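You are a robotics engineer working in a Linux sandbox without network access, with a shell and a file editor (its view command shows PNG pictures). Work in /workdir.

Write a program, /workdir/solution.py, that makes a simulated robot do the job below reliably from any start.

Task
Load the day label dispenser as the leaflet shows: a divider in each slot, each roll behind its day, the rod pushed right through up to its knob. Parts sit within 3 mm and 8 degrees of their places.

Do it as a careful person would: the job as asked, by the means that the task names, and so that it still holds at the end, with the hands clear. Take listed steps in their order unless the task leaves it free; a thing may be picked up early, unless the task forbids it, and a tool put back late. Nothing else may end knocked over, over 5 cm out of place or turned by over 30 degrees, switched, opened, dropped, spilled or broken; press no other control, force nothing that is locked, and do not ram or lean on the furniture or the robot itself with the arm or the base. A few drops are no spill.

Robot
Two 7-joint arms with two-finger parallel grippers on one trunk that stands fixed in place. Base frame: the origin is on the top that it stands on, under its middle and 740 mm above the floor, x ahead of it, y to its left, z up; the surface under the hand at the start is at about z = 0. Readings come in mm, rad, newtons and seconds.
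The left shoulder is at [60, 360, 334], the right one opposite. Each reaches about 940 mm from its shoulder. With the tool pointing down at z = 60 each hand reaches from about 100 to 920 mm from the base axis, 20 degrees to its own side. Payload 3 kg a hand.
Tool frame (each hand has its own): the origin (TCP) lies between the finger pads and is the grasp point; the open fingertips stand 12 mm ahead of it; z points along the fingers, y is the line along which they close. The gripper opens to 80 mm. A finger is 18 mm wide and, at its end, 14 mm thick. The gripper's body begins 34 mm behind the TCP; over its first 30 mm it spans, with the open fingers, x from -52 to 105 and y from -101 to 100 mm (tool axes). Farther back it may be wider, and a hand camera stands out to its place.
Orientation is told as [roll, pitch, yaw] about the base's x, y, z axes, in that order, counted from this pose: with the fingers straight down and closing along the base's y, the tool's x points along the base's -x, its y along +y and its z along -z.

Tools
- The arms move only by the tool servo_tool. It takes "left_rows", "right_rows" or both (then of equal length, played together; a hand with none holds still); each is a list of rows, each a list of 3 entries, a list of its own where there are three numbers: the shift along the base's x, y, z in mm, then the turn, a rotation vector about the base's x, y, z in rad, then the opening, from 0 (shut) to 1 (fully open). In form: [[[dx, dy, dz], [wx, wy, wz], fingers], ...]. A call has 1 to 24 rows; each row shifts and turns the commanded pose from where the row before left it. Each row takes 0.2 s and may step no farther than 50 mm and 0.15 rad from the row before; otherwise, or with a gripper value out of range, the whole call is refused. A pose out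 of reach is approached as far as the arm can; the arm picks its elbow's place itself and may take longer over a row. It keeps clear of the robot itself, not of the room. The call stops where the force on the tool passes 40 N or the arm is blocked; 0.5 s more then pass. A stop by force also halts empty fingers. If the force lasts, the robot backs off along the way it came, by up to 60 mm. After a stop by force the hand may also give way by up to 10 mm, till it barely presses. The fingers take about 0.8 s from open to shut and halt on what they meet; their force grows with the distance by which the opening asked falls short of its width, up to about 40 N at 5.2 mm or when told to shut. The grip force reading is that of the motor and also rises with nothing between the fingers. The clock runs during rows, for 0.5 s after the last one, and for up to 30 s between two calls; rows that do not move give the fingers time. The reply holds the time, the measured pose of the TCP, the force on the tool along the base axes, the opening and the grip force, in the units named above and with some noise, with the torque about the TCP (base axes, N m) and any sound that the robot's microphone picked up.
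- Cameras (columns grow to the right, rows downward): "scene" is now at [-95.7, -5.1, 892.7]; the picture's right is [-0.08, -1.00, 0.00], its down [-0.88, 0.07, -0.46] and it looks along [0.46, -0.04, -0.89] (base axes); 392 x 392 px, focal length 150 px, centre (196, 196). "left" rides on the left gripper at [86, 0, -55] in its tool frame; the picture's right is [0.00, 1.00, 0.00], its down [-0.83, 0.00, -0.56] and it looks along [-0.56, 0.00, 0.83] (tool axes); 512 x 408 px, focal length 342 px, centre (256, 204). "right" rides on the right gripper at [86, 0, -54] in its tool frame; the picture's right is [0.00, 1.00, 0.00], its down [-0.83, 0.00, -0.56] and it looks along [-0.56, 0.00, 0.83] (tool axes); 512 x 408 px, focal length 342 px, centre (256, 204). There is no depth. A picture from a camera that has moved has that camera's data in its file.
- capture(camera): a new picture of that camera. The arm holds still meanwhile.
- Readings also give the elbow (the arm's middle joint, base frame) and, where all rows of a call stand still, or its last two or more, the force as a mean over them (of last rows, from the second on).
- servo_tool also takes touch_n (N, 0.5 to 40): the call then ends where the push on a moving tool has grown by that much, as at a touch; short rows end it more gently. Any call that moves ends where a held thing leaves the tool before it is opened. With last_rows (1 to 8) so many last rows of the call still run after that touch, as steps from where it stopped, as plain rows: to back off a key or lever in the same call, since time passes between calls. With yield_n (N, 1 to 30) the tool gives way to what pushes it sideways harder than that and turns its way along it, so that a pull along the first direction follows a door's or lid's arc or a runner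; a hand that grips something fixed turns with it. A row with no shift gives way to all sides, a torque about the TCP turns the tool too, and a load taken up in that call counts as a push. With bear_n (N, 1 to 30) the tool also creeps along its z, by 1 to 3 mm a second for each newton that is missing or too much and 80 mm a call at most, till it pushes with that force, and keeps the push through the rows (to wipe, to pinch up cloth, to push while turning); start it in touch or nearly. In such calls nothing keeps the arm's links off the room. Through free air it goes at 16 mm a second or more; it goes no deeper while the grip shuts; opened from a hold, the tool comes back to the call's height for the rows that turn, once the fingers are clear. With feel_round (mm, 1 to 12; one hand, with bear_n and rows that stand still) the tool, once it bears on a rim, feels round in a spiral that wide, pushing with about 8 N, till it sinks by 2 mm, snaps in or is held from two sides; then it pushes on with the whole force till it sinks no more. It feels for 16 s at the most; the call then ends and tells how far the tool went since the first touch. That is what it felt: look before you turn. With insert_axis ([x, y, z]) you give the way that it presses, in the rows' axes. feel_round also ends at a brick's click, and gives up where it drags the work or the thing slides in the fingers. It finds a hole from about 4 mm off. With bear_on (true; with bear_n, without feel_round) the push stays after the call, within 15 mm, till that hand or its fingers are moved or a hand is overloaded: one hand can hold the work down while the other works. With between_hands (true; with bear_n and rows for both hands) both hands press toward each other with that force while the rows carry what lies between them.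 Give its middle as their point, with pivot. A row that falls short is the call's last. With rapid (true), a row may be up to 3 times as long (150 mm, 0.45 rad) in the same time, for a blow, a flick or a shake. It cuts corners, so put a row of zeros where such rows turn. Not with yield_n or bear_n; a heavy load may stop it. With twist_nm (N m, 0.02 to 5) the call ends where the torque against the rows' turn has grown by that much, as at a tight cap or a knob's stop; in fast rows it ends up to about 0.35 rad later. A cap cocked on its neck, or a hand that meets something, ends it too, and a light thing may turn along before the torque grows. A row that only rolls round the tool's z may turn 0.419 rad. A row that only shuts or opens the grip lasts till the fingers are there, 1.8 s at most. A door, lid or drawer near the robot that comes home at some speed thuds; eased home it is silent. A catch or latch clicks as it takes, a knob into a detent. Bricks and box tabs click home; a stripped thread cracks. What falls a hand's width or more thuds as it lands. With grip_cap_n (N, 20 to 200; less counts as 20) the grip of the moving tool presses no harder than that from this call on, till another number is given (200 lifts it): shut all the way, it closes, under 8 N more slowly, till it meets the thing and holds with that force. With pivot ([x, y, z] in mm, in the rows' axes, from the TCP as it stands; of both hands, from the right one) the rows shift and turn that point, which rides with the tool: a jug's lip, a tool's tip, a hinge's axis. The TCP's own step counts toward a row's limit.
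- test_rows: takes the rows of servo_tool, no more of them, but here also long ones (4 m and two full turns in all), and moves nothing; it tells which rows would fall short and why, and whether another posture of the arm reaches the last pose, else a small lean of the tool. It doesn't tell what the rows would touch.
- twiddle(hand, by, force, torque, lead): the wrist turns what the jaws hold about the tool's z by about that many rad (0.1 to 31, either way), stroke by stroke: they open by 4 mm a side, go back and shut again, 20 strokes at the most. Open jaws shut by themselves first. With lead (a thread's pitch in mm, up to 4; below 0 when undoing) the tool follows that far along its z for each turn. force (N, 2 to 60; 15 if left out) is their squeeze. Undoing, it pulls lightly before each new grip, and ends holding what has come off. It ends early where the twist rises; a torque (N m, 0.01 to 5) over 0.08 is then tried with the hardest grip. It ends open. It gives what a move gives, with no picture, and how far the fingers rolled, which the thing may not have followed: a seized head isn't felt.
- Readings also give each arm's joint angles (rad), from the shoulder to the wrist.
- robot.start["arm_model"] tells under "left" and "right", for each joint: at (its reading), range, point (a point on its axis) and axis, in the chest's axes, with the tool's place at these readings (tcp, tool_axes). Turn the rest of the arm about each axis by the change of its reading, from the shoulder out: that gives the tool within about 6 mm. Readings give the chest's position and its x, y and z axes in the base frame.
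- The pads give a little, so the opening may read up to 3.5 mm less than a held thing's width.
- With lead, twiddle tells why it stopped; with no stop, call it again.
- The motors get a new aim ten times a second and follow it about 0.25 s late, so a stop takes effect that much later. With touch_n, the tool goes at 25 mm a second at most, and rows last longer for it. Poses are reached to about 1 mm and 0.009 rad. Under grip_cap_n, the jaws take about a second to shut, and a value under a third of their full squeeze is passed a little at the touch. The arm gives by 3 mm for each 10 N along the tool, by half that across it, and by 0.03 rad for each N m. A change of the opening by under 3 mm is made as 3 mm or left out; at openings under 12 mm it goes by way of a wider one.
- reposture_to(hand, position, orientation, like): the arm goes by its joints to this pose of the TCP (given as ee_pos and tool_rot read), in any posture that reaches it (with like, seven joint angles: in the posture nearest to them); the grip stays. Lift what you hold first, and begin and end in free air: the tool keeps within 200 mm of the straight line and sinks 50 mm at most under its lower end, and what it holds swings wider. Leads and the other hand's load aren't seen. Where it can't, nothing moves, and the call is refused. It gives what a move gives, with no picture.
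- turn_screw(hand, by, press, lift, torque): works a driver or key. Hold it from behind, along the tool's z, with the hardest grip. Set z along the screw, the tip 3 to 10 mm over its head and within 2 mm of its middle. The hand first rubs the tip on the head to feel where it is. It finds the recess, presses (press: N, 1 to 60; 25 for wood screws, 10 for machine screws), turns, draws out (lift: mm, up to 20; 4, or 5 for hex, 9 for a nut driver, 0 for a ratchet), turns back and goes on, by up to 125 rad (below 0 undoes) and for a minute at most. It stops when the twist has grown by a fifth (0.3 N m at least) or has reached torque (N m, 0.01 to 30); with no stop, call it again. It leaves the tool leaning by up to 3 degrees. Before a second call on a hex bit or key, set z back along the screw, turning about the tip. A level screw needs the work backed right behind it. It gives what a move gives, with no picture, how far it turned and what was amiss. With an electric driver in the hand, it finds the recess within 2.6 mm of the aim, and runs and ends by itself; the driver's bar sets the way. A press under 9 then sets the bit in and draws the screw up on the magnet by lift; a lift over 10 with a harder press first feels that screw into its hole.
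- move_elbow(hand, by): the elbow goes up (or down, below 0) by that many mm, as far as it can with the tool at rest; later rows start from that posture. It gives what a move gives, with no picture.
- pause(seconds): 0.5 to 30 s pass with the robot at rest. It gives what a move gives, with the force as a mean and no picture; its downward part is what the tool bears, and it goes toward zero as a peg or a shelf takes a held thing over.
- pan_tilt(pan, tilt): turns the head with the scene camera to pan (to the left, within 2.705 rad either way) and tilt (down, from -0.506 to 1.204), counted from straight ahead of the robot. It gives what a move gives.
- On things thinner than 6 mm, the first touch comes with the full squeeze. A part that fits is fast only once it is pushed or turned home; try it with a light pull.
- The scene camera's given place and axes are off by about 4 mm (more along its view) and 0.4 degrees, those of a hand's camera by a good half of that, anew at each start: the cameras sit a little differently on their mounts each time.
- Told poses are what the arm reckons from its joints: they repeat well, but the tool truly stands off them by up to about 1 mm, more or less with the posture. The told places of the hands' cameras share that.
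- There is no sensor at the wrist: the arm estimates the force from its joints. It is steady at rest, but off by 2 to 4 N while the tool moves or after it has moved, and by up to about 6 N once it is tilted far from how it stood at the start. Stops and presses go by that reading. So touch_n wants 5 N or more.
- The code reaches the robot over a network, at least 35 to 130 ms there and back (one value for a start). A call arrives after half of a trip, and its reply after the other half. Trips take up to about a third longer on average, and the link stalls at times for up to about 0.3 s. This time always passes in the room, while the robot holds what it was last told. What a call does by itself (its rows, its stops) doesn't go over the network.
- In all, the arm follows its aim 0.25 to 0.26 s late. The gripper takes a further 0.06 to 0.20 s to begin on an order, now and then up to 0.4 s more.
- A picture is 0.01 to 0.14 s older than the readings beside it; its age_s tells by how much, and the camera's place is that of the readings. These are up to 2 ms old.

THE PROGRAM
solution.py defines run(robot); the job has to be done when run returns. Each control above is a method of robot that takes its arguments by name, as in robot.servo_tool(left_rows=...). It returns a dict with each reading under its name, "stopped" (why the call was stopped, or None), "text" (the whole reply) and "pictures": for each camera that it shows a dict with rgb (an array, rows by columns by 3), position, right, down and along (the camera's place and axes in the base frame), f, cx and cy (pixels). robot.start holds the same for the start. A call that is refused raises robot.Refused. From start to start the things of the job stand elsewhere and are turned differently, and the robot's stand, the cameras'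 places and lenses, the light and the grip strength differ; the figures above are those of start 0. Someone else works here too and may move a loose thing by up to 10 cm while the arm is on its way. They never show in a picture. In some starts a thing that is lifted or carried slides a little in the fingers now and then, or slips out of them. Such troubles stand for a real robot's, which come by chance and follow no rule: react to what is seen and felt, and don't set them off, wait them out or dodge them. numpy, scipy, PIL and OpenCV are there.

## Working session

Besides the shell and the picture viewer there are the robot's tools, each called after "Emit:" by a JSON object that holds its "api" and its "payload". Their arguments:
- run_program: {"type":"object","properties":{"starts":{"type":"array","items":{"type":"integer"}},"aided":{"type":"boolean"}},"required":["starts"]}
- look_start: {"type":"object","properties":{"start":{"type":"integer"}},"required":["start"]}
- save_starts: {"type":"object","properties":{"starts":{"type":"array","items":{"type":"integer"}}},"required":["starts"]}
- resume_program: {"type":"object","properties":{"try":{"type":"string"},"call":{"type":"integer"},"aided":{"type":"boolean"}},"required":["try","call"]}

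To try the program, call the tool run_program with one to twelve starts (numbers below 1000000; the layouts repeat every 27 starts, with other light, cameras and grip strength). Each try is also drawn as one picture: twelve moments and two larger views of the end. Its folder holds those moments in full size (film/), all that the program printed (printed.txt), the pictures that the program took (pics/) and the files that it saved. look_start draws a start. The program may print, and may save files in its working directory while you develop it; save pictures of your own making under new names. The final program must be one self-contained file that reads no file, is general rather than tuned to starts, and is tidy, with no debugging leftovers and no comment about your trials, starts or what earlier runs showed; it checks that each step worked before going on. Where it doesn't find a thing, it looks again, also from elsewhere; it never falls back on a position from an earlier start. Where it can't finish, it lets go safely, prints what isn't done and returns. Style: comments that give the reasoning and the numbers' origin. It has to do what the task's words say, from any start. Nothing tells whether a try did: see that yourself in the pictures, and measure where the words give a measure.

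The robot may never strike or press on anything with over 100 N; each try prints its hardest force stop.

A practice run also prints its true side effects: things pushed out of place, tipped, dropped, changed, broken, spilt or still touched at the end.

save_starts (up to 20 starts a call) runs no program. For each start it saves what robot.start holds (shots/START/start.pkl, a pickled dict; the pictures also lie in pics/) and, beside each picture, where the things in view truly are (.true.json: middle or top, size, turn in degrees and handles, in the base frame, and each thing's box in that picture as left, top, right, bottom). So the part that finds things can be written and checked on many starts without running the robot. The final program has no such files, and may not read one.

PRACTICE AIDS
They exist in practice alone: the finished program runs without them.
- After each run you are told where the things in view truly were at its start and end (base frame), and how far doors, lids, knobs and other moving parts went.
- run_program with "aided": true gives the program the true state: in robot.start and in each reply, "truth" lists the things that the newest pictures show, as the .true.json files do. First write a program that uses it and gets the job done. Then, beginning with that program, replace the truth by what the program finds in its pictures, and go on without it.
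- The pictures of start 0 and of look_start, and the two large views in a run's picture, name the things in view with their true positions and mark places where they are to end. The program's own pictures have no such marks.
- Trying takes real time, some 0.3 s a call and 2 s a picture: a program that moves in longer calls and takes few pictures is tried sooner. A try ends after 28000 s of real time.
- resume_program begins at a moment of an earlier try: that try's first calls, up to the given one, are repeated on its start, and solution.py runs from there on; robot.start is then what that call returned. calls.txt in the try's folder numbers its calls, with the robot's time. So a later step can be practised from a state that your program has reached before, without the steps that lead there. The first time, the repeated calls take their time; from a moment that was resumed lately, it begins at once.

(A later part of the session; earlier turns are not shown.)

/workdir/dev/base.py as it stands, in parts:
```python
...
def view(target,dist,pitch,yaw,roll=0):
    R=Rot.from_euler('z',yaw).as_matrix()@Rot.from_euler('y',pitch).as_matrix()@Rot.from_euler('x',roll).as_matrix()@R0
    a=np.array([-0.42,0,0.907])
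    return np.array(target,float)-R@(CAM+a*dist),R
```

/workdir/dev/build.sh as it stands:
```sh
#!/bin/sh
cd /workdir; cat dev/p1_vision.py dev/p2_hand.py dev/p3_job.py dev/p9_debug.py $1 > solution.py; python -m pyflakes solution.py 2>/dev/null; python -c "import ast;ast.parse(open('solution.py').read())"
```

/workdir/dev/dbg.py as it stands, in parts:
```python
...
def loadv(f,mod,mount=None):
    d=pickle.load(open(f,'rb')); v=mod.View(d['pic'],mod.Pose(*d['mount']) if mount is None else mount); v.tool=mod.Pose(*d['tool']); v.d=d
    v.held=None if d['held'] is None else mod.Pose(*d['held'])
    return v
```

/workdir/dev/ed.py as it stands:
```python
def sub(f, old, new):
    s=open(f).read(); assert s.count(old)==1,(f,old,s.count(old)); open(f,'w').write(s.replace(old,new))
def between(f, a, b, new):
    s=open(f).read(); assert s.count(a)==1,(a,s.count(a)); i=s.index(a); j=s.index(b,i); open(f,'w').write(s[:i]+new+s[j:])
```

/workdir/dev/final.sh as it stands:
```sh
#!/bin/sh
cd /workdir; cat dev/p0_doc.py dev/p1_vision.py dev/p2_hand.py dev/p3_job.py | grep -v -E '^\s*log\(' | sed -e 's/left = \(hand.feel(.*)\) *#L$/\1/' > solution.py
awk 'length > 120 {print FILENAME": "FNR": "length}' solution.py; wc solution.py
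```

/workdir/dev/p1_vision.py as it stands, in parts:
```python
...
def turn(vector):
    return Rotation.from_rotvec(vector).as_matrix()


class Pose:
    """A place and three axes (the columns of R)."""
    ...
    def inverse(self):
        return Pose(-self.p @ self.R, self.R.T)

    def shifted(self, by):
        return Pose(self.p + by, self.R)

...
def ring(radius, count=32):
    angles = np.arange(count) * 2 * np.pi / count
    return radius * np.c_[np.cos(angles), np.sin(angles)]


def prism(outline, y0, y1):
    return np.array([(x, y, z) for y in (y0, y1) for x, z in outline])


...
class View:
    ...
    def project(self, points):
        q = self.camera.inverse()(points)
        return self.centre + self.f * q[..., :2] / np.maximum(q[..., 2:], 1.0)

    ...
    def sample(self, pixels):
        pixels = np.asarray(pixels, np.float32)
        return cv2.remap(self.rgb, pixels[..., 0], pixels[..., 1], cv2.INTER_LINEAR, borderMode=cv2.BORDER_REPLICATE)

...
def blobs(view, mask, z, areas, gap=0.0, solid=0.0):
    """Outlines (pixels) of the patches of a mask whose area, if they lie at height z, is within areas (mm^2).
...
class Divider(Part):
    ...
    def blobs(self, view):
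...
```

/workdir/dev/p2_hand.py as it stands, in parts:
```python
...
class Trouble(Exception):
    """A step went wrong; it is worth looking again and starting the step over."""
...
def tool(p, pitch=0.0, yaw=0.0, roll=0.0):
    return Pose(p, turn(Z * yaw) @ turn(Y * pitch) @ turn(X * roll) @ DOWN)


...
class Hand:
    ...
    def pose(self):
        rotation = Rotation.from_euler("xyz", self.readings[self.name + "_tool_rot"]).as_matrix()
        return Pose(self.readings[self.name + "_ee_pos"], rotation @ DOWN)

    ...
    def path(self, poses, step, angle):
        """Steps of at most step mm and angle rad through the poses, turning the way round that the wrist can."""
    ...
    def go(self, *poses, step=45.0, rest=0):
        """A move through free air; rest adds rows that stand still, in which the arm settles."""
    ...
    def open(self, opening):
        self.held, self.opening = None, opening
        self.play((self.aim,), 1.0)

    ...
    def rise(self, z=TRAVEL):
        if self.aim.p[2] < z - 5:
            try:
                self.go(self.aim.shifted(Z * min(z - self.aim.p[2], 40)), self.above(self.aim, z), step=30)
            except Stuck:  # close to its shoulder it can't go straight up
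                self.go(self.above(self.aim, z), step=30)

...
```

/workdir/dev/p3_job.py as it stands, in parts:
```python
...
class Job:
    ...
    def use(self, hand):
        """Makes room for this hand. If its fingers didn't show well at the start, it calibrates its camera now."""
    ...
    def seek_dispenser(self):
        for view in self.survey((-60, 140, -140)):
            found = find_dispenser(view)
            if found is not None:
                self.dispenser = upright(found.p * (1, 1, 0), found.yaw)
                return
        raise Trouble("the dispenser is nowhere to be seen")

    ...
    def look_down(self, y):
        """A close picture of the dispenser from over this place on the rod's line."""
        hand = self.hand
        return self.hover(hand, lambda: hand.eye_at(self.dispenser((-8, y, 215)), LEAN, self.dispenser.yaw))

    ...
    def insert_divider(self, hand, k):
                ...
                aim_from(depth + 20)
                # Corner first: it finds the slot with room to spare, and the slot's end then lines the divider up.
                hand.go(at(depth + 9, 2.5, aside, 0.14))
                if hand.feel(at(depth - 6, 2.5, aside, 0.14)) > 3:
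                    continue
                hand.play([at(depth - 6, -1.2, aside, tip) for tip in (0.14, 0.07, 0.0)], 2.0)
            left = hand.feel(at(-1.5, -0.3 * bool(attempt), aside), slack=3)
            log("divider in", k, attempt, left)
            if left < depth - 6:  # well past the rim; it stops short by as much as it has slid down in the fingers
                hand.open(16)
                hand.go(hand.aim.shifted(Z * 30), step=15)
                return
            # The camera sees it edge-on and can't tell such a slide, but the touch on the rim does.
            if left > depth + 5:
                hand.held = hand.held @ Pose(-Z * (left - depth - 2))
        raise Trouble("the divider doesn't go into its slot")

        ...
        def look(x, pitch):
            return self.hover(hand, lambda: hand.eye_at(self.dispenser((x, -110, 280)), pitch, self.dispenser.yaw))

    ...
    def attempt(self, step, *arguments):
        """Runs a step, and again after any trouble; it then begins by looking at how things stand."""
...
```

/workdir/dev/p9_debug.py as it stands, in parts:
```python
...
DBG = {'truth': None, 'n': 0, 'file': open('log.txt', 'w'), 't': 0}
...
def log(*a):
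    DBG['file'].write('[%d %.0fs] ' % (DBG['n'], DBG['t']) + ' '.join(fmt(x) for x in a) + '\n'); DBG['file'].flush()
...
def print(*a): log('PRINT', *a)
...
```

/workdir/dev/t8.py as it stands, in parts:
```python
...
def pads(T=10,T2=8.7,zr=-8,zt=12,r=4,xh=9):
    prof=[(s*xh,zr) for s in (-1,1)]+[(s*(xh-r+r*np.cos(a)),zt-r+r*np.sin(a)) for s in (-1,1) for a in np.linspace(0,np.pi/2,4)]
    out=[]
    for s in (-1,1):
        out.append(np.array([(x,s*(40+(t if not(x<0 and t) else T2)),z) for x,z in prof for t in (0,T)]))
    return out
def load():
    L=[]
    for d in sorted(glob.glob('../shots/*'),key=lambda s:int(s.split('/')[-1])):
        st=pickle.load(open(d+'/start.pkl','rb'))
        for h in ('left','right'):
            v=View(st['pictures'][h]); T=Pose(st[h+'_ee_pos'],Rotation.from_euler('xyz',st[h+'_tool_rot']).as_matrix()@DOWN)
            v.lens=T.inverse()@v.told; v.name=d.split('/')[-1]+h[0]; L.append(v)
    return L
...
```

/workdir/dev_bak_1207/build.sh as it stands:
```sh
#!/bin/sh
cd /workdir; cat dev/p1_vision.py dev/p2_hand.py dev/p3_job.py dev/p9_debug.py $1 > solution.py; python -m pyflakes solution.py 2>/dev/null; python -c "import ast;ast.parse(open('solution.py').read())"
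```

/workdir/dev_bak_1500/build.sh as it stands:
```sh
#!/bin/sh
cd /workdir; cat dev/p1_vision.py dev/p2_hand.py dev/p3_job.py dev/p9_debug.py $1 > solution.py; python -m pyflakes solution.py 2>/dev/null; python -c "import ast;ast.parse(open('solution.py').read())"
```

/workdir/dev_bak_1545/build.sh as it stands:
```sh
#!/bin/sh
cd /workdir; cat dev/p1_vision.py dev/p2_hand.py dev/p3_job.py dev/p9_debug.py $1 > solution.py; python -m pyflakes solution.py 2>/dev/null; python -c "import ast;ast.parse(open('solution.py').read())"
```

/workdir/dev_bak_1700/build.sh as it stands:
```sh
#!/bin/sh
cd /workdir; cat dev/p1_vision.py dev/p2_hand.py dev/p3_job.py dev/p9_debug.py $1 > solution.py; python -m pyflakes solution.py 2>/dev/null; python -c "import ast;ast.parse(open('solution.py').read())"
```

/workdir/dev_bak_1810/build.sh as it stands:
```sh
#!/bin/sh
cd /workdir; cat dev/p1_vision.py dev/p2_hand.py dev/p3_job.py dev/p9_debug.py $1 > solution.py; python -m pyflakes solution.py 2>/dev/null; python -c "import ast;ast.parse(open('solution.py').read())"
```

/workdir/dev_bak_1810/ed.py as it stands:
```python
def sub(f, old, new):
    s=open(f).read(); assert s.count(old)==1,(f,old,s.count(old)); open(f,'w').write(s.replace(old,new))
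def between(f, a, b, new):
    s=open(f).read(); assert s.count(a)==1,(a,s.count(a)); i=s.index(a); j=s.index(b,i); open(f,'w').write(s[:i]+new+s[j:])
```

View /tmp/a.png

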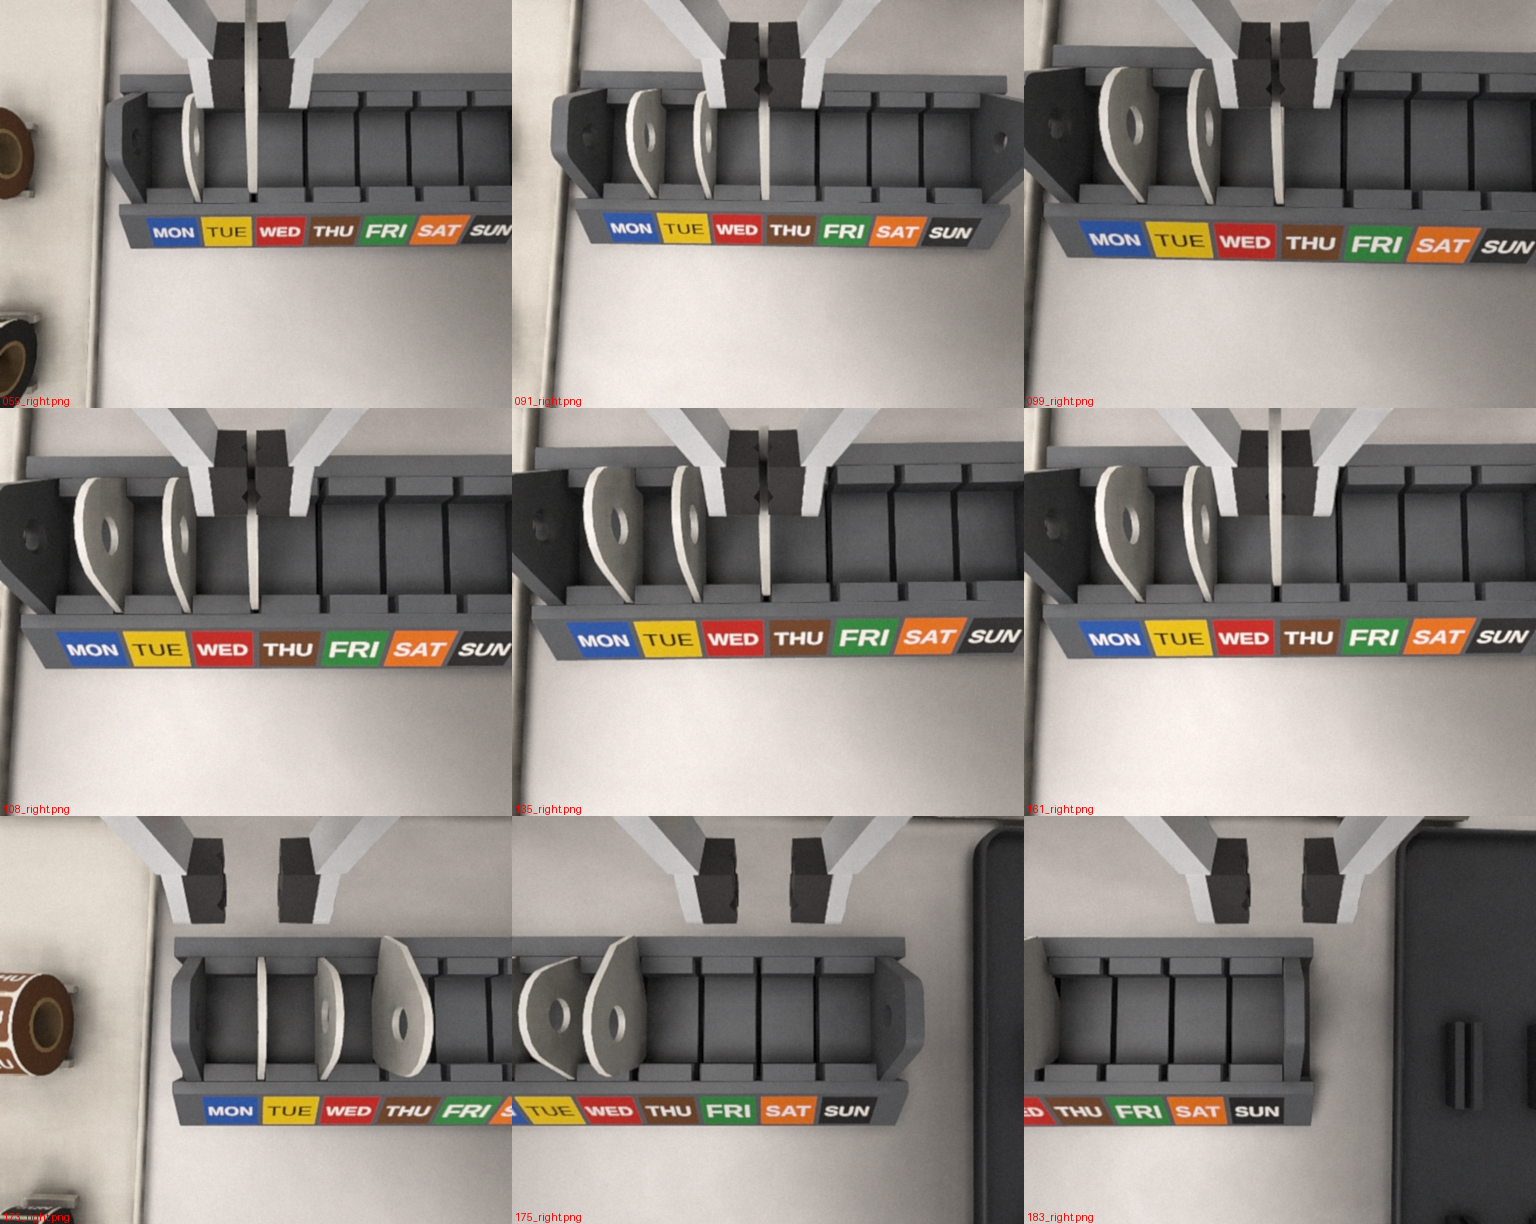

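```bash
cd /workdir; cp solution.py final_v1.py; cat dev/p9_debug.py | head -95; cat dev/e_q.py; echo ----; cat dev/e_div.py; sh dev/build.sh dev/e_q.py
```

```text
# ======== development only
import pickle, time, traceback
np.set_printoptions(suppress=True, linewidth=200, precision=2)
DBG = {'truth': None, 'n': 0, 'file': open('log.txt', 'w'), 't': 0}
def fmt(a):
    if isinstance(a, Pose): return '<%s %s>' % (np.round(a.p, 2), np.round(np.degrees(Rotation.from_matrix(a.R).as_rotvec()), 2))
    if isinstance(a, (float, np.floating)): return '%.2f' % a
    if isinstance(a, np.ndarray): return np.array2string(a, precision=4)
    return str(a)
def log(*a):
    DBG['file'].write('[%d %.0fs] ' % (DBG['n'], DBG['t']) + ' '.join(fmt(x) for x in a) + '\n'); DBG['file'].flush()
_look = Hand.look
def look(self):
    v = _look(self)
    e = v.tool.p - self.aim.p; w = spin_between(self.aim, v.tool)
    if np.linalg.norm(e) > OFF or np.linalg.norm(w) > OFF / 100: log('   off', self.name, np.round(e, 1), np.round(w, 3))
    pickle.dump({'told': (v.told.p, v.told.R), 'mount': ((self.mount or Pose()).p, (self.mount or Pose()).R), 'hand': self.name, 'pic': DBG['pic'], 'truth': DBG['truth'],
                 'tool': (v.tool.p, v.tool.R), 'held': None if self.held is None else (self.held.p, self.held.R)}, open('v%03d.pkl' % DBG['n'], 'wb'))
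    return v
Hand.look = look
class Spy:
    def __init__(s, robot):
        s.r = robot; s.start = dict(robot.start); s.Refused = robot.Refused
        s.start['pictures'] = dict(s.start.get('pictures') or {})
        for h in ('left', 'right'):
            if h not in s.start['pictures']: s.start['pictures'][h] = s.capture(camera=h)['pictures'][h]
        if 'left_ee_pos' not in s.start: s.start.update(s.pause(seconds=0.5))
    def __getattr__(s, name):
        def call(**kw):
            r = getattr(s.r, name)(**kw); DBG['n'] += 1
            if 'truth' in r: DBG['truth'] = r['truth']
            DBG['t'] = r.get('time_s', DBG['t'])
            if 'left_elbow' in r: DBG['arms'] = [np.array(r[h + k]) for h in ('left', 'right') for k in ('_ee_pos', '_elbow', '_joint angles')]
            if name == 'capture': DBG['pic'] = r['pictures'][kw['camera']]
            elif name == 'test_rows':
                if 'every row is in reach' not in r['text']: log('   test', r['text'][:150].replace('\n', ' '), *(DBG.get('arms', ()) if 'other arm' in r['text'] else ()))
            else:
                extra = [l[:90] for l in r['text'].split('\n') if not l.startswith(('left', 'right', 'chest', 'head', 'time', 'stops so far'))]
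                h = 'left' if 'left_rows' in kw or kw.get('hand') == 'left' else 'right'
                if extra: log('   !', extra, r[h + '_force'], r[h + '_ee_pos'])
            return r
        return call
SKIP = (); OFF = 0.0
_init = Job.__init__
def init(self, robot): _init(self, robot); DBG['job'] = self
Job.__init__ = init
def report():
    T = DBG['truth'] or []
    D = [t for t in T if t['name'] == 'day label dispenser']
    if not D: return
    P = upright(np.array(D[0]['centre']) * (1, 1, 0), np.radians(D[0]['yaw'] + 90)) @ Pose((8.5, 0, 0))
    for t in T:
        if 'tray' not in t['name'] and 'leaflet' not in t['name']: log('  TRUE', t['name'], np.round(P.inverse()(t['centre']), 1), t['yaw'] - D[0]['yaw'], t['tilt'])
_run = run
def run(robot):
    try: _run(Spy(robot))
    except Exception: log(traceback.format_exc()); raise
    finally: report()
# ---- practice only: let go of a carried part at a random moment
DROP = {'p': 0.0, 'span': (0.3, 8.5), 'at': None, 'rng': None, 'kinds': 'drx', 'max': 99, 'n': 0}
_grasp = Hand.grasp
def grasp(self, *a, **k):
    ok = _grasp(self, *a, **k); DROP['at'] = None
    log('closed', self.width)
    kind = 'd' if self.width < 5 else 'x' if self.width < 12 else 'r' if self.width < 30 else 'o'
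    if DROP['rng'] is None: DROP['rng'] = np.random.default_rng(int(abs(self.mount.p[0]) * 1e5) + DROP.get('seed', 0))
    if ok and kind in DROP['kinds'] and DROP['n'] < DROP['max'] and not DBG['job'].in_doubt and DROP['rng'].random() < DROP['p']:
        DROP['at'] = DBG['t'] + DROP['rng'].uniform(*DROP['span']); DROP['hand'] = self
    return ok
Hand.grasp = grasp
def servo_tool(s, **kw):
    call = Spy.__getattr__(s, 'servo_tool'); h = DROP.get('hand')
    if DROP['at'] is not None and h.held is not None and h.name + '_rows' in kw:
        rows = kw[h.name + '_rows']; k = max(0, int((DROP['at'] - DBG['t']) / 0.2))
        if k < len(rows):
            DROP['at'] = None; DROP['n'] += 1
            rows = [list(r) for r in rows[:min(k + 2, 22)]]; k = min(k, 21)
            for r in rows[k:]: r[2] = (h.width + 12) / 80
            r = call(**{**kw, h.name + '_rows': rows + [[[0, 0, 0], [0, 0, 0], rows[-1][2]]] * 2}); log('INJECTED DROP at', np.array(r[h.name + '_ee_pos']))
            return call(**{h.name + '_rows': [[[0, 0, 0], [0, 0, 0], 0]]})
    return call(**kw)
Spy.servo_tool = servo_tool
def print(*a): log('PRINT', *a)
_go = Hand.go
def go(self, *poses, **k):
    try: _go(self, *poses, **k)
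    except Stuck: log('STUCK', self.name, 'at', self.pose, 'for', poses[-1], np.array(self.readings[self.name + '_joint angles'])); raise
Hand.go = go
OFF = 2.0
----
OFF = 3.0
DROP.update(p=0.5, span=(1.5, 7.5), kinds='d', max=2, seed=12)
def do(self):
    for hand in self.hands: hand.rise(350)
    self.use(self.left); self.use(self.right); self.seek_dispenser()
    while not all(self.slots):
        self.attempt(self.load_divider)
Job.do = do
```

```bash
cd /workdir; cat > dev/e_div2.py <<'E'
OFF = 3.0
_sh = Job.sight_held
def sight_held(self, hand, view, shape, spread):
    _sh(self, hand, view, shape, spread)
    T = [t for t in DBG['truth'] or [] if 'divider' in t['name'] and 'tray' not in t['name']]
    if T:
        mine = view.tool @ hand.held
        t = min(T, key=lambda t: np.linalg.norm(np.array(t['centre']) - mine((0, 0, -9))))
        log('  true held', np.round(mine.inverse()(t['centre']) + (0, 0, 9), 1), t['yaw'], t['tilt'], hand.width)
Job.sight_held = sight_held
def do(self):
    for hand in self.hands: hand.rise(350)
    self.use(self.left); self.use(self.right); self.seek_dispenser()
    while not all(self.slots):
        self.attempt(self.load_divider)
Job.do = do
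E
sh dev/build.sh dev/e_div2.py
```

```text
(no output)
```

Emit:
{"api": "run_program", "payload": {"starts": [315], "aided": true}}

```text
start 315: the program ran to its end; ended at 222 s after 181 calls; force stops 0; side effects: none; picture: runs/062_start315/film.png
truly, at the start (base frame, mm): day label dispenser middle [358.0, -74.0, 33.0], turned -88.0 degrees; monday label roll middle [357.0, 198.0, 31.0], turned -90.0 degrees; tuesday label roll middle [232.0, 186.0, 31.0], turned -90.0 degrees; wednesday label roll middle [234.0, 313.0, 31.0], turned -18.0 degrees; thursday label roll middle [357.0, 136.0, 31.0], turned -90.0 degrees; friday label roll middle [232.0, 244.0, 31.0], turned -90.0 degrees; saturday label roll middle [357.0, 260.0, 31.0], turned -90.0 degrees; sunday label roll middle [232.0, 128.0, 31.0], turned -90.0 degrees; roll divider middle [232.0, -295.0, 36.0], turned -90.0 degrees; roll divider middle [232.0, -345.0, 36.0], turned -90.0 degrees; roll divider middle [347.0, -395.0, 36.0], turned -90.0 degrees; dispenser rod middle [339.0, -518.0, 17.0], turned 160.0 degrees; day label leaflet middle [597.0, -90.0, 133.0], turned -90.0 degrees; black divider tray middle [327.0, -395.0, 10.0], turned -90.0 degrees; white roll tray middle [327.0, 215.0, 6.0], turned -90.0 degrees
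truly, at the end (base frame, mm): day label dispenser middle [358.0, -74.0, 33.0], turned -88.0 degrees; monday label roll middle [357.0, 198.0, 31.0], turned -90.0 degrees; tuesday label roll middle [232.0, 186.0, 31.0], turned -90.0 degrees; wednesday label roll middle [234.0, 313.0, 31.0], turned -18.0 degrees; thursday label roll middle [357.0, 136.0, 31.0], turned -90.0 degrees; friday label roll middle [232.0, 244.0, 31.0], turned -90.0 degrees; saturday label roll middle [357.0, 260.0, 31.0], turned -90.0 degrees; sunday label roll middle [232.0, 128.0, 31.0], turned -90.0 degrees; dispenser rod middle [339.0, -518.0, 17.0], turned 160.0 degrees; black divider tray middle [327.0, -395.0, 10.0], turned -90.0 degrees; white roll tray middle [327.0, 215.0, 6.0], turned -90.0 degrees
```

```bash
cd /workdir; grep capture runs/061_start315/calls.txt | sed -n '12,42p' | awk '{printf "%s(%s) ", $1,$2}'; echo; grep "true held" runs/062_start315/log.txt | cut -c1-100; cat > dev/e_peek.py <<'E'
def run(robot):
    r = robot.capture(camera='right')
    R = turn(Z*r['right_tool_rot'][2]) @ turn(Y*r['right_tool_rot'][1]) @ turn(X*r['right_tool_rot'][0])
    log('tool', np.array(r['right_ee_pos']), np.array(r['right_tool_rot']), r['right_gripper_width'])
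    for t in r['truth']:
        if 'divider' in t['name'] and np.linalg.norm(np.array(t['centre'])-r['right_ee_pos'])<70: log(t)
E
sh dev/build.sh dev/e_peek.py
```

```text
56(73.8) 58(75.6) 62(79.2) 65(82.5) 67(84.1) 75(97.8) 81(104.5) 89(113.7) 95(119.2) 101(124.7) 107(130.3) 113(135.8) 130(156.4) 136(162.7) 146(174.4) 148(176.2) 151(179.1) 153(180.7) 155(182.3) 159(185.6) 162(188.4) 165(191.3) 167(192.9) 175(206.8) 184(221.2) 186(222.8) 188(224.4) 192(227.7) 195(230.4) 197(232.0) 211(264.3) 
[23 32s]   true held [ 0.9 -0.3 -2.8] -88.00 0 2.90
[49 64s]   true held [ 0.3  0.2 -2.3] -88.00 0 2.90
[75 96s]   true held [ 0.9  0.2 -2. ] -88.00 0 2.90
[81 102s]   true held [ 0.2 -0.3 -2.4] -88.00 0 2.90
[109 136s]   true held [ 0.5  0.2 -1.7] -89.00 0 2.90
[136 168s]   true held [ 0.5  0.6 -1.6] -88.00 1 2.90
[142 174s]   true held [ 0.   0.1 -1.6] -88.00 0 2.90
[169 206s]   true held [ 0.3  0.4 -1.8] -88.00 1 2.90
```

Emit:
{"api": "resume_program", "payload": {"try": "061_start315", "call": 74, "aided": true}}

```text
start 315: the program crashed; ended at 98 s after 1 calls; force stops 0; side effects: dots divider is still touched; picture: runs/063_start315/film.png
truly, at the start (base frame, mm): day label dispenser middle [358.0, -74.0, 33.0], turned -88.0 degrees; monday label roll middle [357.0, 198.0, 31.0], turned -90.0 degrees; tuesday label roll middle [232.0, 186.0, 31.0], turned -90.0 degrees; wednesday label roll middle [234.0, 313.0, 31.0], turned -18.0 degrees; thursday label roll middle [357.0, 136.0, 31.0], turned -90.0 degrees; friday label roll middle [232.0, 244.0, 31.0], turned -90.0 degrees; saturday label roll middle [357.0, 260.0, 31.0], turned -90.0 degrees; sunday label roll middle [232.0, 128.0, 31.0], turned -90.0 degrees; roll divider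 middle [232.0, -295.0, 36.0], turned -90.0 degrees; roll divider middle [232.0, -345.0, 36.0], turned -90.0 degrees; roll divider middle [347.0, -395.0, 36.0], turned -90.0 degrees; dispenser rod middle [339.0, -518.0, 17.0], turned 160.0 degrees; day label leaflet middle [597.0, -90.0, 133.0], turned -90.0 degrees; black divider tray middle [327.0, -395.0, 10.0], turned -90.0 degrees; white roll tray middle [327.0, 215.0, 6.0], turned -90.0 degrees
truly, at the end (base frame, mm): day label dispenser middle [358.0, -74.0, 33.0], turned -88.0 degrees; monday label roll middle [357.0, 198.0, 31.0], turned -90.0 degrees; tuesday label roll middle [232.0, 186.0, 31.0], turned -90.0 degrees; wednesday label roll middle [234.0, 313.0, 31.0], turned -18.0 degrees; thursday label roll middle [357.0, 136.0, 31.0], turned -90.0 degrees; friday label roll middle [232.0, 244.0, 31.0], turned -90.0 degrees; saturday label roll middle [357.0, 260.0, 31.0], turned -90.0 degrees; sunday label roll middle [232.0, 128.0, 31.0], turned -90.0 degrees; roll divider middle [365.0, -24.0, 37.0], turned -88.0 degrees; roll divider middle [232.0, -345.0, 36.0], turned -90.0 degrees; roll divider middle [232.0, -395.0, 36.0], turned -90.0 degrees; roll divider middle [364.0, 9.0, 37.0], turned -88.0 degrees; roll divider middle [365.0, -58.0, 102.0], turned -87.0 degrees; roll divider middle [347.0, -395.0, 36.0], turned -90.0 degrees; dispenser rod middle [339.0, -518.0, 17.0], turned 160.0 degrees; day label leaflet middle [597.0, -90.0, 133.0], turned -90.0 degrees
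Traceback (most recent call last):
  File "solution.py", line 1741, in run
    R = turn(Z*r['right_tool_rot'][2]) @ turn(Y*r['right_tool_rot'][1]) @ turn(X*r['right_tool_rot'][0])
               ~^^^^^^^^^^^^^^^^^^
KeyError: 'right_tool_rot'
```

Emit:
{"api": "resume_program", "payload": {"try": "061_start315", "call": 129, "aided": true}}

```text
start 315: the program crashed; ended at 156 s after 1 calls; force stops 0; side effects: dots divider is still touched; picture: runs/064_start315/film.png
truly, at the start (base frame, mm): day label dispenser middle [358.0, -74.0, 33.0], turned -88.0 degrees; monday label roll middle [357.0, 198.0, 31.0], turned -90.0 degrees; tuesday label roll middle [232.0, 186.0, 31.0], turned -90.0 degrees; wednesday label roll middle [234.0, 313.0, 31.0], turned -18.0 degrees; thursday label roll middle [357.0, 136.0, 31.0], turned -90.0 degrees; friday label roll middle [232.0, 244.0, 31.0], turned -90.0 degrees; saturday label roll middle [357.0, 260.0, 31.0], turned -90.0 degrees; sunday label roll middle [232.0, 128.0, 31.0], turned -90.0 degrees; roll divider middle [232.0, -295.0, 36.0], turned -90.0 degrees; roll divider middle [232.0, -345.0, 36.0], turned -90.0 degrees; roll divider middle [347.0, -395.0, 36.0], turned -90.0 degrees; dispenser rod middle [339.0, -518.0, 17.0], turned 160.0 degrees; day label leaflet middle [597.0, -90.0, 133.0], turned -90.0 degrees; black divider tray middle [327.0, -395.0, 10.0], turned -90.0 degrees; white roll tray middle [327.0, 215.0, 6.0], turned -90.0 degrees
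truly, at the end (base frame, mm): day label dispenser middle [358.0, -74.0, 33.0], turned -88.0 degrees; monday label roll middle [357.0, 198.0, 31.0], turned -90.0 degrees; tuesday label roll middle [232.0, 186.0, 31.0], turned -90.0 degrees; wednesday label roll middle [234.0, 313.0, 31.0], turned -18.0 degrees; thursday label roll middle [357.0, 136.0, 31.0], turned -90.0 degrees; friday label roll middle [232.0, 244.0, 31.0], turned -90.0 degrees; saturday label roll middle [357.0, 260.0, 31.0], turned -90.0 degrees; sunday label roll middle [232.0, 128.0, 31.0], turned -90.0 degrees; roll divider middle [365.0, -24.0, 37.0], turned -88.0 degrees; roll divider middle [232.0, -345.0, 36.0], turned -90.0 degrees; roll divider middle [232.0, -395.0, 36.0], turned -90.0 degrees; roll divider middle [364.0, 9.0, 37.0], turned -88.0 degrees; roll divider middle [371.0, -58.0, 123.0], turned -88.0 degrees; roll divider middle [347.0, -395.0, 36.0], turned -90.0 degrees; dispenser rod middle [339.0, -518.0, 17.0], turned 160.0 degrees; day label leaflet middle [597.0, -90.0, 133.0], turned -90.0 degrees
Traceback (most recent call last):
  File "solution.py", line 1741, in run
    R = turn(Z*r['right_tool_rot'][2]) @ turn(Y*r['right_tool_rot'][1]) @ turn(X*r['right_tool_rot'][0])
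               ~^^^^^^^^^^^^^^^^^^
KeyError: 'right_tool_rot'
```

```bash
cd /workdir; for d in runs/063_* runs/064_*; do cat $d/log.txt | cut -c1-400; done
```

```text
(no output)
```

```bash
cd /workdir; cat > dev/e_peek.py <<'E'
def run(robot):
    r = robot.pause(seconds=0.5); c = robot.capture(camera='right')
    log('tool', np.array(r['right_ee_pos']), np.array(r['right_tool_rot']), r['right_gripper_width'])
    for t in c['truth']:
        if 'divider' in t['name'] and np.linalg.norm(np.array(t['centre'])-r['right_ee_pos'])<70: log(t)
E
sh dev/build.sh dev/e_peek.py; sed -n '66,82p' runs/061_start315/calls.txt | tr '\n' ';'
```

```text
66 84.0 s servo_tool;67 84.1 s capture;68 87.8 s test_rows;69 89.6 s servo_tool;70 91.6 s servo_tool;71 92.7 s servo_tool;72 94.0 s servo_tool;73 95.4 s servo_tool;74 97.7 s servo_tool;75 97.8 s capture;76 99.1 s servo_tool;77 101.2 s servo_tool;78 102.3 s servo_tool;79 103.3 s servo_tool;80 104.3 s servo_tool;81 104.5 s capture;82 105.6 s servo_tool;
```

Emit:
{"api": "resume_program", "payload": {"try": "061_start315", "call": 74, "aided": true}}

```text
start 315: the program ran to its end; ended at 99 s after 2 calls; force stops 0; side effects: dots divider is still touched; picture: runs/065_start315/film.png
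truly, at the start (base frame, mm): day label dispenser middle [358.0, -74.0, 33.0], turned -88.0 degrees; monday label roll middle [357.0, 198.0, 31.0], turned -90.0 degrees; tuesday label roll middle [232.0, 186.0, 31.0], turned -90.0 degrees; wednesday label roll middle [234.0, 313.0, 31.0], turned -18.0 degrees; thursday label roll middle [357.0, 136.0, 31.0], turned -90.0 degrees; friday label roll middle [232.0, 244.0, 31.0], turned -90.0 degrees; saturday label roll middle [357.0, 260.0, 31.0], turned -90.0 degrees; sunday label roll middle [232.0, 128.0, 31.0], turned -90.0 degrees; roll divider middle [232.0, -295.0, 36.0], turned -90.0 degrees; roll divider middle [232.0, -345.0, 36.0], turned -90.0 degrees; roll divider middle [347.0, -395.0, 36.0], turned -90.0 degrees; dispenser rod middle [339.0, -518.0, 17.0], turned 160.0 degrees; day label leaflet middle [597.0, -90.0, 133.0], turned -90.0 degrees; black divider tray middle [327.0, -395.0, 10.0], turned -90.0 degrees; white roll tray middle [327.0, 215.0, 6.0], turned -90.0 degrees
truly, at the end (base frame, mm): day label dispenser middle [358.0, -74.0, 33.0], turned -88.0 degrees; monday label roll middle [357.0, 198.0, 31.0], turned -90.0 degrees; tuesday label roll middle [232.0, 186.0, 31.0], turned -90.0 degrees; wednesday label roll middle [234.0, 313.0, 31.0], turned -18.0 degrees; thursday label roll middle [357.0, 136.0, 31.0], turned -90.0 degrees; friday label roll middle [232.0, 244.0, 31.0], turned -90.0 degrees; saturday label roll middle [357.0, 260.0, 31.0], turned -90.0 degrees; sunday label roll middle [232.0, 128.0, 31.0], turned -90.0 degrees; roll divider middle [365.0, -24.0, 37.0], turned -88.0 degrees; roll divider middle [232.0, -345.0, 36.0], turned -90.0 degrees; roll divider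 middle [232.0, -395.0, 36.0], turned -90.0 degrees; roll divider middle [364.0, 9.0, 37.0], turned -88.0 degrees; roll divider middle [365.0, -58.0, 109.0], turned -87.0 degrees; roll divider middle [347.0, -395.0, 36.0], turned -90.0 degrees; dispenser rod middle [339.0, -518.0, 17.0], turned 160.0 degrees; day label leaflet middle [597.0, -90.0, 133.0], turned -90.0 degrees
```

```bash
cd /workdir; cat runs/065_*/log.txt | cut -c1-400
```

```text
[0 0s] tool [365.2 -57.8 141.9] [0.004 0.543 0.049] 2.60
[0 0s] {'name': 'roll divider', 'centre': [365.0, -58.0, 109.0], 'size': [3.0, 66.0, 64.0], 'yaw': -87.0, 'tilt': 2, 'foot_top_z': [75.0, 142.0]}
```

```bash
cd /workdir; sh dev/build.sh dev/e_q.py; grep -n "^class View" -A52 dev/p1_vision.py | grep -n "def \|FINGER_ROW" ; grep -n "FINGER_ROW =" dev/p1_vision.py; cat > /tmp/t3.py <<'E'
import sys,time,re,glob,json,pickle; sys.path.insert(0,'/workdir/dev'); sys.path.insert(0,'/workdir')
import numpy as np, solution as S, os
from dbg import *
ang=np.radians(np.arange(-60,61,6))
arc=23*np.c_[np.sin(ang),0*ang,np.cos(ang)]
def prof(v,pose):
    if (pose.R[:,0]@v.tool.R[:,0])>0: pose=pose@S.FLIP
    px=v.project(pose(arc)); return v.sample(px).mean(-1),px
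P=[];F=[]
for d in sorted(glob.glob('/workdir/runs/05[4589]_*/')):
    for f in sorted(glob.glob(d+'v*.pkl'))[:70]:
        D=pickle.load(open(f,'rb'))
        if D['held'] is None: continue
        h=S.Pose(*D['held'])
        if abs(np.linalg.norm(h.p)-12)>2.5 or abs(h.R[1,1])<0.99: continue
        v=loadv(f,S); p,px=prof(v,v.tool@h); P.append(p);F.append(f)
P=np.array(P); print(len(P)); print(np.round(px[:,1]))
Rt=P/P[:,:4].mean(1,keepdims=True)
for q in (0,1,50,100): print(q,np.round(np.percentile(Rt,q,axis=0),2))
print(np.round(np.percentile(P[:,:4].mean(1),(0,5,50,100))))
v0=loadv('/workdir/runs/062_start315/v075.pkl',S); _,px=prof(v0,v0.tool@v0.held)
from PIL import Image
for n in (59,91,99,108,135,155,161):
    v0.rgb=cv2.GaussianBlur(np.array(Image.open(f'/workdir/runs/061_start315/pics/{n:03d}_right.png').convert('RGB')).astype(np.float32),(0,0),0.7)
    p=v0.sample(px).mean(-1); print(n,np.round(p/p[:4].mean(),2))
E
python /tmp/t3.py
```

```text
4:156-    def __init__(self, picture, mount=Pose()):
21:173-    def project(self, points):
25:177-    def at_height(self, pixels, z):
31:183-    def shows(self, pixels, margin=4, rows=FINGER_ROW):
34:186-    def sample(self, pixels):
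38:190-    def steps(self, pixels, inward, ways, reach):
52:204-    def outline(self, shape, pose, rows=FINGER_ROW):
150:FINGER_ROW = 280  # the fingers hide picture rows beyond this one
180
[282. 289. 297. 305. 315. 325. 336. 346. 357. 368. 378. 387. 396. 404. 411. 416. 421. 424. 425. 426. 426.]
0 [[0.97]
 [0.98]
 [0.98]
 [0.83]
 [0.37]
 [0.24]
 [0.2 ]
 [0.14]
 [0.13]
 [0.17]
 [0.24]
 [0.36]
 [0.48]
 [0.46]
 [0.48]
 [0.47]
 [0.48]
 [0.48]
 [0.48]
 [0.48]
 [0.47]]
1 [[0.97]
 [0.98]
 [0.99]
 [0.93]
 [0.58]
 [0.47]
 [0.34]
 [0.2 ]
 [0.17]
 [0.22]
 [0.37]
 [0.53]
 [0.49]
 [0.47]
 [0.49]
 [0.48]
 [0.48]
 [0.48]
 [0.48]
 [0.48]
 [0.48]]
50 [[0.99]
 [0.99]
 [1.01]
 [1.02]
 [1.03]
 [1.02]
 [0.99]
 [0.92]
 [0.86]
 [0.79]
 [0.72]
 [0.63]
 [0.56]
 [0.53]
 [0.53]
 [0.53]
 [0.53]
 [0.54]
 [0.54]
 [0.54]
 [0.54]]
100 [[1.08]
 [1.07]
 [1.04]
 [1.04]
 [1.06]
 [1.07]
 [1.05]
 [1.01]
 [0.92]
 [0.85]
 [0.82]
 [0.73]
 [0.94]
 [1.03]
 [1.03]
 [1.03]
 [1.03]
 [1.03]
 [1.03]
 [1.03]
 [1.03]]
[139. 148. 173. 205.]
59 [[0.99]
 [0.99]
 [1.  ]
 [1.01]
 [1.02]
 [1.05]
 [1.02]
 [0.99]
 [0.91]
 [0.85]
 [0.77]
 [0.73]
 [0.63]
 [0.55]
 [0.53]
 [0.55]
 [0.55]
 [0.55]
 [0.55]
 [0.55]
 [0.55]]
91 [[1.03]
 [1.04]
 [1.  ]
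 [0.92]
 [0.73]
 [0.28]
 [0.14]
 [0.13]
 [0.07]
 [0.36]
 [0.44]
 [0.61]
 [0.87]
 [0.86]
 [0.85]
 [0.86]
 [0.87]
 [0.86]
 [0.86]
 [0.86]
 [0.86]]
99 [[1.03]
 [1.03]
 [1.  ]
 [0.94]
 [0.74]
 [0.26]
 [0.17]
 [0.16]
 [0.12]
 [0.32]
 [0.43]
 [0.6 ]
 [0.85]
 [0.85]
 [0.85]
 [0.84]
 [0.86]
 [0.86]
 [0.86]
 [0.86]
 [0.86]]
108 [[1.02]
 [1.03]
 [1.  ]
 [0.95]
 [0.73]
 [0.28]
 [0.17]
 [0.16]
 [0.07]
 [0.3 ]
 [0.4 ]
 [0.56]
 [0.81]
 [0.85]
 [0.84]
 [0.84]
 [0.84]
 [0.84]
 [0.84]
 [0.84]
 [0.84]]
135 [[1.01]
 [1.02]
 [1.  ]
 [0.96]
 [0.78]
 [0.32]
 [0.23]
 [0.19]
 [0.11]
 [0.09]
 [0.31]
 [0.43]
 [0.62]
 [0.81]
 [0.87]
 [0.86]
 [0.86]
 [0.86]
 [0.86]
 [0.86]
 [0.86]]
155 [[0.99]
 [1.  ]
 [1.  ]
 [1.02]
 [1.03]
 [1.04]
 [1.05]
 [1.06]
 [1.03]
 [0.97]
 [0.94]
 [0.85]
 [0.8 ]
 [0.74]
 [0.63]
 [0.57]
 [0.56]
 [0.55]
 [0.56]
 [0.56]
 [0.56]]
161 [[0.98]
 [0.99]
 [1.01]
 [1.02]
 [1.03]
 [1.03]
 [1.06]
 [1.07]
 [1.03]
 [0.98]
 [0.93]
 [0.86]
 [0.8 ]
 [0.73]
 [0.66]
 [0.58]
 [0.54]
 [0.54]
 [0.54]
 [0.54]
 [0.54]]
```

```bash
cd /workdir; cat > /tmp/t4.py <<'E'
import sys,time,re,glob,json,pickle; sys.path.insert(0,'/workdir/dev'); sys.path.insert(0,'/workdir')
import numpy as np, solution as S, os
from dbg import *
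ang=np.radians(np.arange(-60,-5,6))
arc=23*np.c_[np.sin(ang),0*ang,np.cos(ang)]
out=[]
for d in sorted(glob.glob('/workdir/runs/0[45]*_*/')):
    for f in sorted(glob.glob(d+'v*.pkl'))[:70]:
        D=pickle.load(open(f,'rb'))
        if D.get('held') is None or not D.get('truth'): continue
        h=S.Pose(*D['held'])
        if abs(np.linalg.norm(h.p)-12)>2.5 or abs(h.R[1,1])<0.99: continue
        v=loadv(f,S); pose=v.tool@h
        if (pose.R[:,0]@v.tool.R[:,0])>0: pose=pose@S.FLIP
        T=[t for t in D['truth'] if t['name']=='roll divider']
        if not T: continue
        t=min(T,key=lambda t:np.linalg.norm(np.array(t['centre'])-pose((0,0,-9))))
        e=pose.inverse()(t['centre'])+(0,0,9)
        if np.linalg.norm(e)>35: continue
        p=v.sample(v.project(pose(arc))).mean(-1); r=p/p[:3].mean()
        out.append((r[4:9].min(),e[2],e[0],t['tilt'],np.degrees(np.arctan2(-h.R[0,2],-h.R[2,2])),f[14:]))
out.sort(); print(len(out))
for o in out[:22]: print('%.2f dz %.1f dx %.1f tilt %d lean %.0f %s'%o)
a=np.array([o[:2] for o in out])
for lo,hi in ((-30,-10),(-10,-7),(-7,-5),(-5,-3.5),(-3.5,-2),(-2,5)):
    m=(a[:,1]>=lo)&(a[:,1]<hi)
    if m.any(): print(lo,hi,m.sum(),np.round(np.percentile(a[m,0],(0,5,50,100)),2))
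E
python /tmp/t4.py
```

```text
556
0.00 dz -21.8 dx 1.6 tilt 1 lean -32 040_start11/v190.pkl
0.00 dz -21.8 dx 2.5 tilt 2 lean -32 040_start11/v172.pkl
0.01 dz -22.2 dx 1.6 tilt 1 lean -32 040_start11/v147.pkl
0.01 dz -22.3 dx 2.0 tilt 1 lean -32 040_start11/v155.pkl
0.01 dz -21.3 dx 1.6 tilt 2 lean -32 040_start11/v181.pkl
0.01 dz -21.8 dx 2.7 tilt 2 lean -32 040_start11/v164.pkl
0.12 dz -15.7 dx 0.7 tilt 0 lean -32 051_start38/v048.pkl
0.13 dz -13.7 dx 0.1 tilt 2 lean -32 056_start58/v102.pkl
0.13 dz -16.5 dx 0.4 tilt 1 lean -32 055_start54/v023.pkl
0.14 dz -12.4 dx 0.6 tilt 2 lean -32 058_start95/v191.pkl
0.15 dz -15.2 dx 0.2 tilt 1 lean -32 051_start36/v102.pkl
0.17 dz -13.3 dx 0.5 tilt 0 lean -31 058_start75/v048.pkl
0.18 dz -15.0 dx -0.2 tilt 1 lean -31 055_start74/v168.pkl
0.18 dz -12.9 dx -0.6 tilt 5 lean -32 051_start38/v075.pkl
0.24 dz -11.0 dx 0.6 tilt 2 lean -32 058_start59/v077.pkl
0.26 dz -10.9 dx 0.3 tilt 1 lean -31 056_start59/v111.pkl
0.26 dz -9.9 dx 0.7 tilt 2 lean -32 045_start31/v100.pkl
0.27 dz -13.0 dx 0.5 tilt 1 lean -31 054_start60/v101.pkl
0.27 dz -10.8 dx 0.3 tilt 1 lean -32 045_start34/v023.pkl
0.58 dz 0.6 dx -28.2 tilt 0 lean -32 040_start7/v083.pkl
0.60 dz -4.9 dx -1.5 tilt 0 lean -31 040_start16/v138.pkl
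0.61 dz -4.3 dx -0.4 tilt 0 lean -31 040_start16/v144.pkl
-30 -10 18 [0.   0.   0.13 0.27]
-10 -7 1 [0.26 0.26 0.26 0.26]
-5 -3.5 5 [0.6  0.6  0.85 0.9 ]
-3.5 -2 115 [0.63 0.8  0.86 0.99]
-2 5 417 [0.58 0.81 0.87 1.06]
```

```bash
cd /workdir/runs; for c in 040_start11:147 051_start38:48 056_start58:102 055_start54:23 058_start95:191 051_start36:102 058_start75:48 055_start74:168 051_start38:75 058_start59:77 056_start59:111 045_start31:100 054_start60:101 045_start34:23; do d=${c%:*}; n=${c#*:}; echo "$c $(awk -v a=$n '{n=substr($1,2)+0; if (n>=a && n<=a+22) print}' $d/log.txt | grep "divider in" | awk '{printf "(%s: %s) ", $6,$7}')"; done; cat 05[4589]_*/log.txt | grep "divider in" | awk '$6==0 && $7>6 {printf "%s ", $7}'; echo; cat 05[4589]_*/log.txt | grep "divider in" | awk '{n[$6]++} END {for (k in n) print k, n[k]}'
```

```text
040_start11:147 (1: 23.79) (2: 23.73) (3: 23.46) 
051_start38:48 (0: 18.31) 
056_start58:102 (0: 40.40) (1: 4.08) 
055_start54:23 (0: 44.13) (1: 0.00) 
058_start95:191 (0: 36.85) (1: 5.62) 
051_start36:102 (0: 18.17) 
058_start75:48 (0: 38.31) (1: 4.65) 
055_start74:168 (0: 17.69) 
051_start38:75 (0: 15.85) 
058_start59:77 (0: 36.73) (1: 5.69) 
056_start59:111 (0: 13.32) 
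045_start31:100 (0: 13.17) 
054_start60:101 (0: 14.23) 
045_start34:23 (0: 12.29) 
27.19 27.27 27.57 26.45 27.84 14.23 44.13 27.88 28.20 27.53 28.04 28.94 7.68 28.15 29.37 17.69 36.73 28.69 38.31 27.70 28.19 29.26 28.80 27.86 27.84 27.47 36.85 28.00 27.94 28.05 27.93 
0 156
1 28
```

```bash
cd /workdir/dev; grep -n "^class Divider" -A30 p1_vision.py; python - <<'E'
from ed import *
sub('p3_job.py','''            if left < depth - 6:  # well past the rim; it stops short by as much as it has slid down in the fingers
                hand.open(16)
                hand.go(hand.aim.shifted(Z * 30), step=15)
                return
            # The camera sees it edge-on and can't tell such a slide, but the touch on the rim does.
            if left > depth + 5:
''','''            # It stops short by as much as it has slid down in the fingers, so a long slide feels much like the rim.
            if left < depth - 6 or left < depth and not attempt and self.divider.has_slid(hand.look(), hand.held):
                hand.open(16)
                hand.go(hand.aim.shifted(Z * 30), step=15)
                return
            if left > depth + 19:  # held by its last 9, it would turn in the fingers as it is worked in
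                raise Trouble("the divider has slid too far in the fingers")
            if left > depth + 5:  # the camera sees it edge-on and can't measure a slide, but the touch on the rim does
''')
E
```

```text
445:class Divider(Part):
446-    name, thickness, foot = "divider", 3.0, DIVIDER_FOOT
447-    spins, lying_yaws = 1, np.arange(6) * np.pi / 3
448-    corners, shape = DIVIDER, staticmethod(divider_shape)
449-
450-    def blobs(self, view):
451-        # Their tray shows at 40 to 75 and their shaded side at 100 or more. On the counter they are
452-        # only some 20 lighter, so there a divider is sought as a smooth patch with an edge all round.
453-        # In the dispenser that side may not show at all, and its lit rim is left as a crescent.
454-        crescents = blobs(view, (view.grey > 125) & (view.strength < 25), 25, (100, 4800))
455-        masks = [view.grey > level for level in (85, 110, 140, 185)]
456-        smooth = cv2.GaussianBlur(view.grey, (0, 0), 1.0)
457-        slope = np.hypot(*np.gradient(smooth))
458-        for level in (1.0, 1.5, 2.5, 4.0):
459-            _, patches = cv2.connectedComponents(cv2.erode(((slope < level) & (smooth > 100)).astype(np.uint8), None))
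460-            masks += [cv2.dilate((patches == k).astype(np.uint8), disc(7))  # the edge itself is given back
461-                      for k in 1 + np.flatnonzero(np.bincount(patches.ravel())[1:] > 400)]
462-        return crescents + [hull for mask in masks for hull in blobs(view, mask, 25, (100, 4800), solid=0.7)]
463-
464-
465-class Roll(Part):
466-    thickness, foot = 2 * ROLL_HALF, ROLL_RADIUS
467-    spins, lying_yaws = ROLL_FLATS, (0.0,)
468-    corners = prism(ring(ROLL_RADIUS), -ROLL_HALF, ROLL_HALF)
469-
470-    def __init__(self, day):
471-        self.day, self.name, self.shape, self.times_turned = day, f"{DAYS[day]} roll", roll_shape(day), 0
472-
473-    def fills(self, view, hull):
474-        """Whether a patch looks like this roll. An empty bay is as black as Sunday, but has no light print or core."""
475-        inner = filled(view, 0.65 * hull + 0.35 * middle(hull))
```

```bash
cd /workdir/dev; python - <<'E'
from ed import *
sub('p1_vision.py','''        return crescents + [hull for mask in masks for hull in blobs(view, mask, 25, (100, 4800), solid=0.7)]
''','''        return crescents + [hull for mask in masks for hull in blobs(view, mask, 25, (100, 4800), solid=0.7)]

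    def has_slid(self, view, held):
        """Whether it has slid down by some 8 or more, so that its lit edge no longer fills the gap between the pads."""
        edge = prism(ring(23.0, 60)[25:16:-1], 0, 0)[:9]  # from its shoulder, before the pads, nearly to its top
        light = view.sample(view.project((view.tool @ held)(edge))).mean(1)
        return light[4:].min() < 0.4 * light[:3].mean()  # the edge keeps over 0.55 of its light, the gap under 0.3
''')
E
python - <<'E'
import numpy as np
a=np.arange(60)*6; print(a[25:16:-1]-90)
E
cat > e_slide.py <<'E'
OFF = 3.0
SL = {'n': 0}
_g2 = Hand.grasp
def grasp2(self, part, thickness):
    if thickness < 5 and not DBG['job'].in_doubt:
        s = (20, 21.5, 19, 22.5, 17, 20.5)[SL['n'] % 6]; SL['n'] += 1
        nominal = self.pose
        self.go(self.aim.shifted(Z * (s - 2)), step=5, rest=1)
        ok = _g2(self, part, thickness); log('INJECTED slide', s, ok)
        if ok: self.held = nominal.inverse() @ part
        return ok
    return _g2(self, part, thickness)
Hand.grasp = grasp2
_hs = Divider.has_slid
def has_slid(self, view, held):
    r = _hs(self, view, held); log('INJECTED has_slid', r); return r
Divider.has_slid = has_slid
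def do(self):
    for hand in self.hands: hand.rise(350)
    self.use(self.left); self.use(self.right); self.seek_dispenser()
    while not all(self.slots):
        self.attempt(self.load_divider)
    self.look_down(60); self.look_down(0)
Job.do = do
E
cd ..; sh dev/build.sh dev/e_slide.py; cat > /tmp/t5.py <<'E'
exec(open('/tmp/t4.py').read().replace("out.append((r[4:9].min(),","out.append((float(S.Divider().has_slid(v,v.held)),").replace("for o in out[:22]","for o in []"))
E
python /tmp/t5.py
```

```text
[60 54 48 42 36 30 24 18 12]
556
-30 -10 18 [1. 1. 1. 1.]
-10 -7 1 [1. 1. 1. 1.]
-5 -3.5 5 [0. 0. 0. 0.]
-3.5 -2 115 [0. 0. 0. 0.]
-2 5 417 [0. 0. 0. 0.]
```

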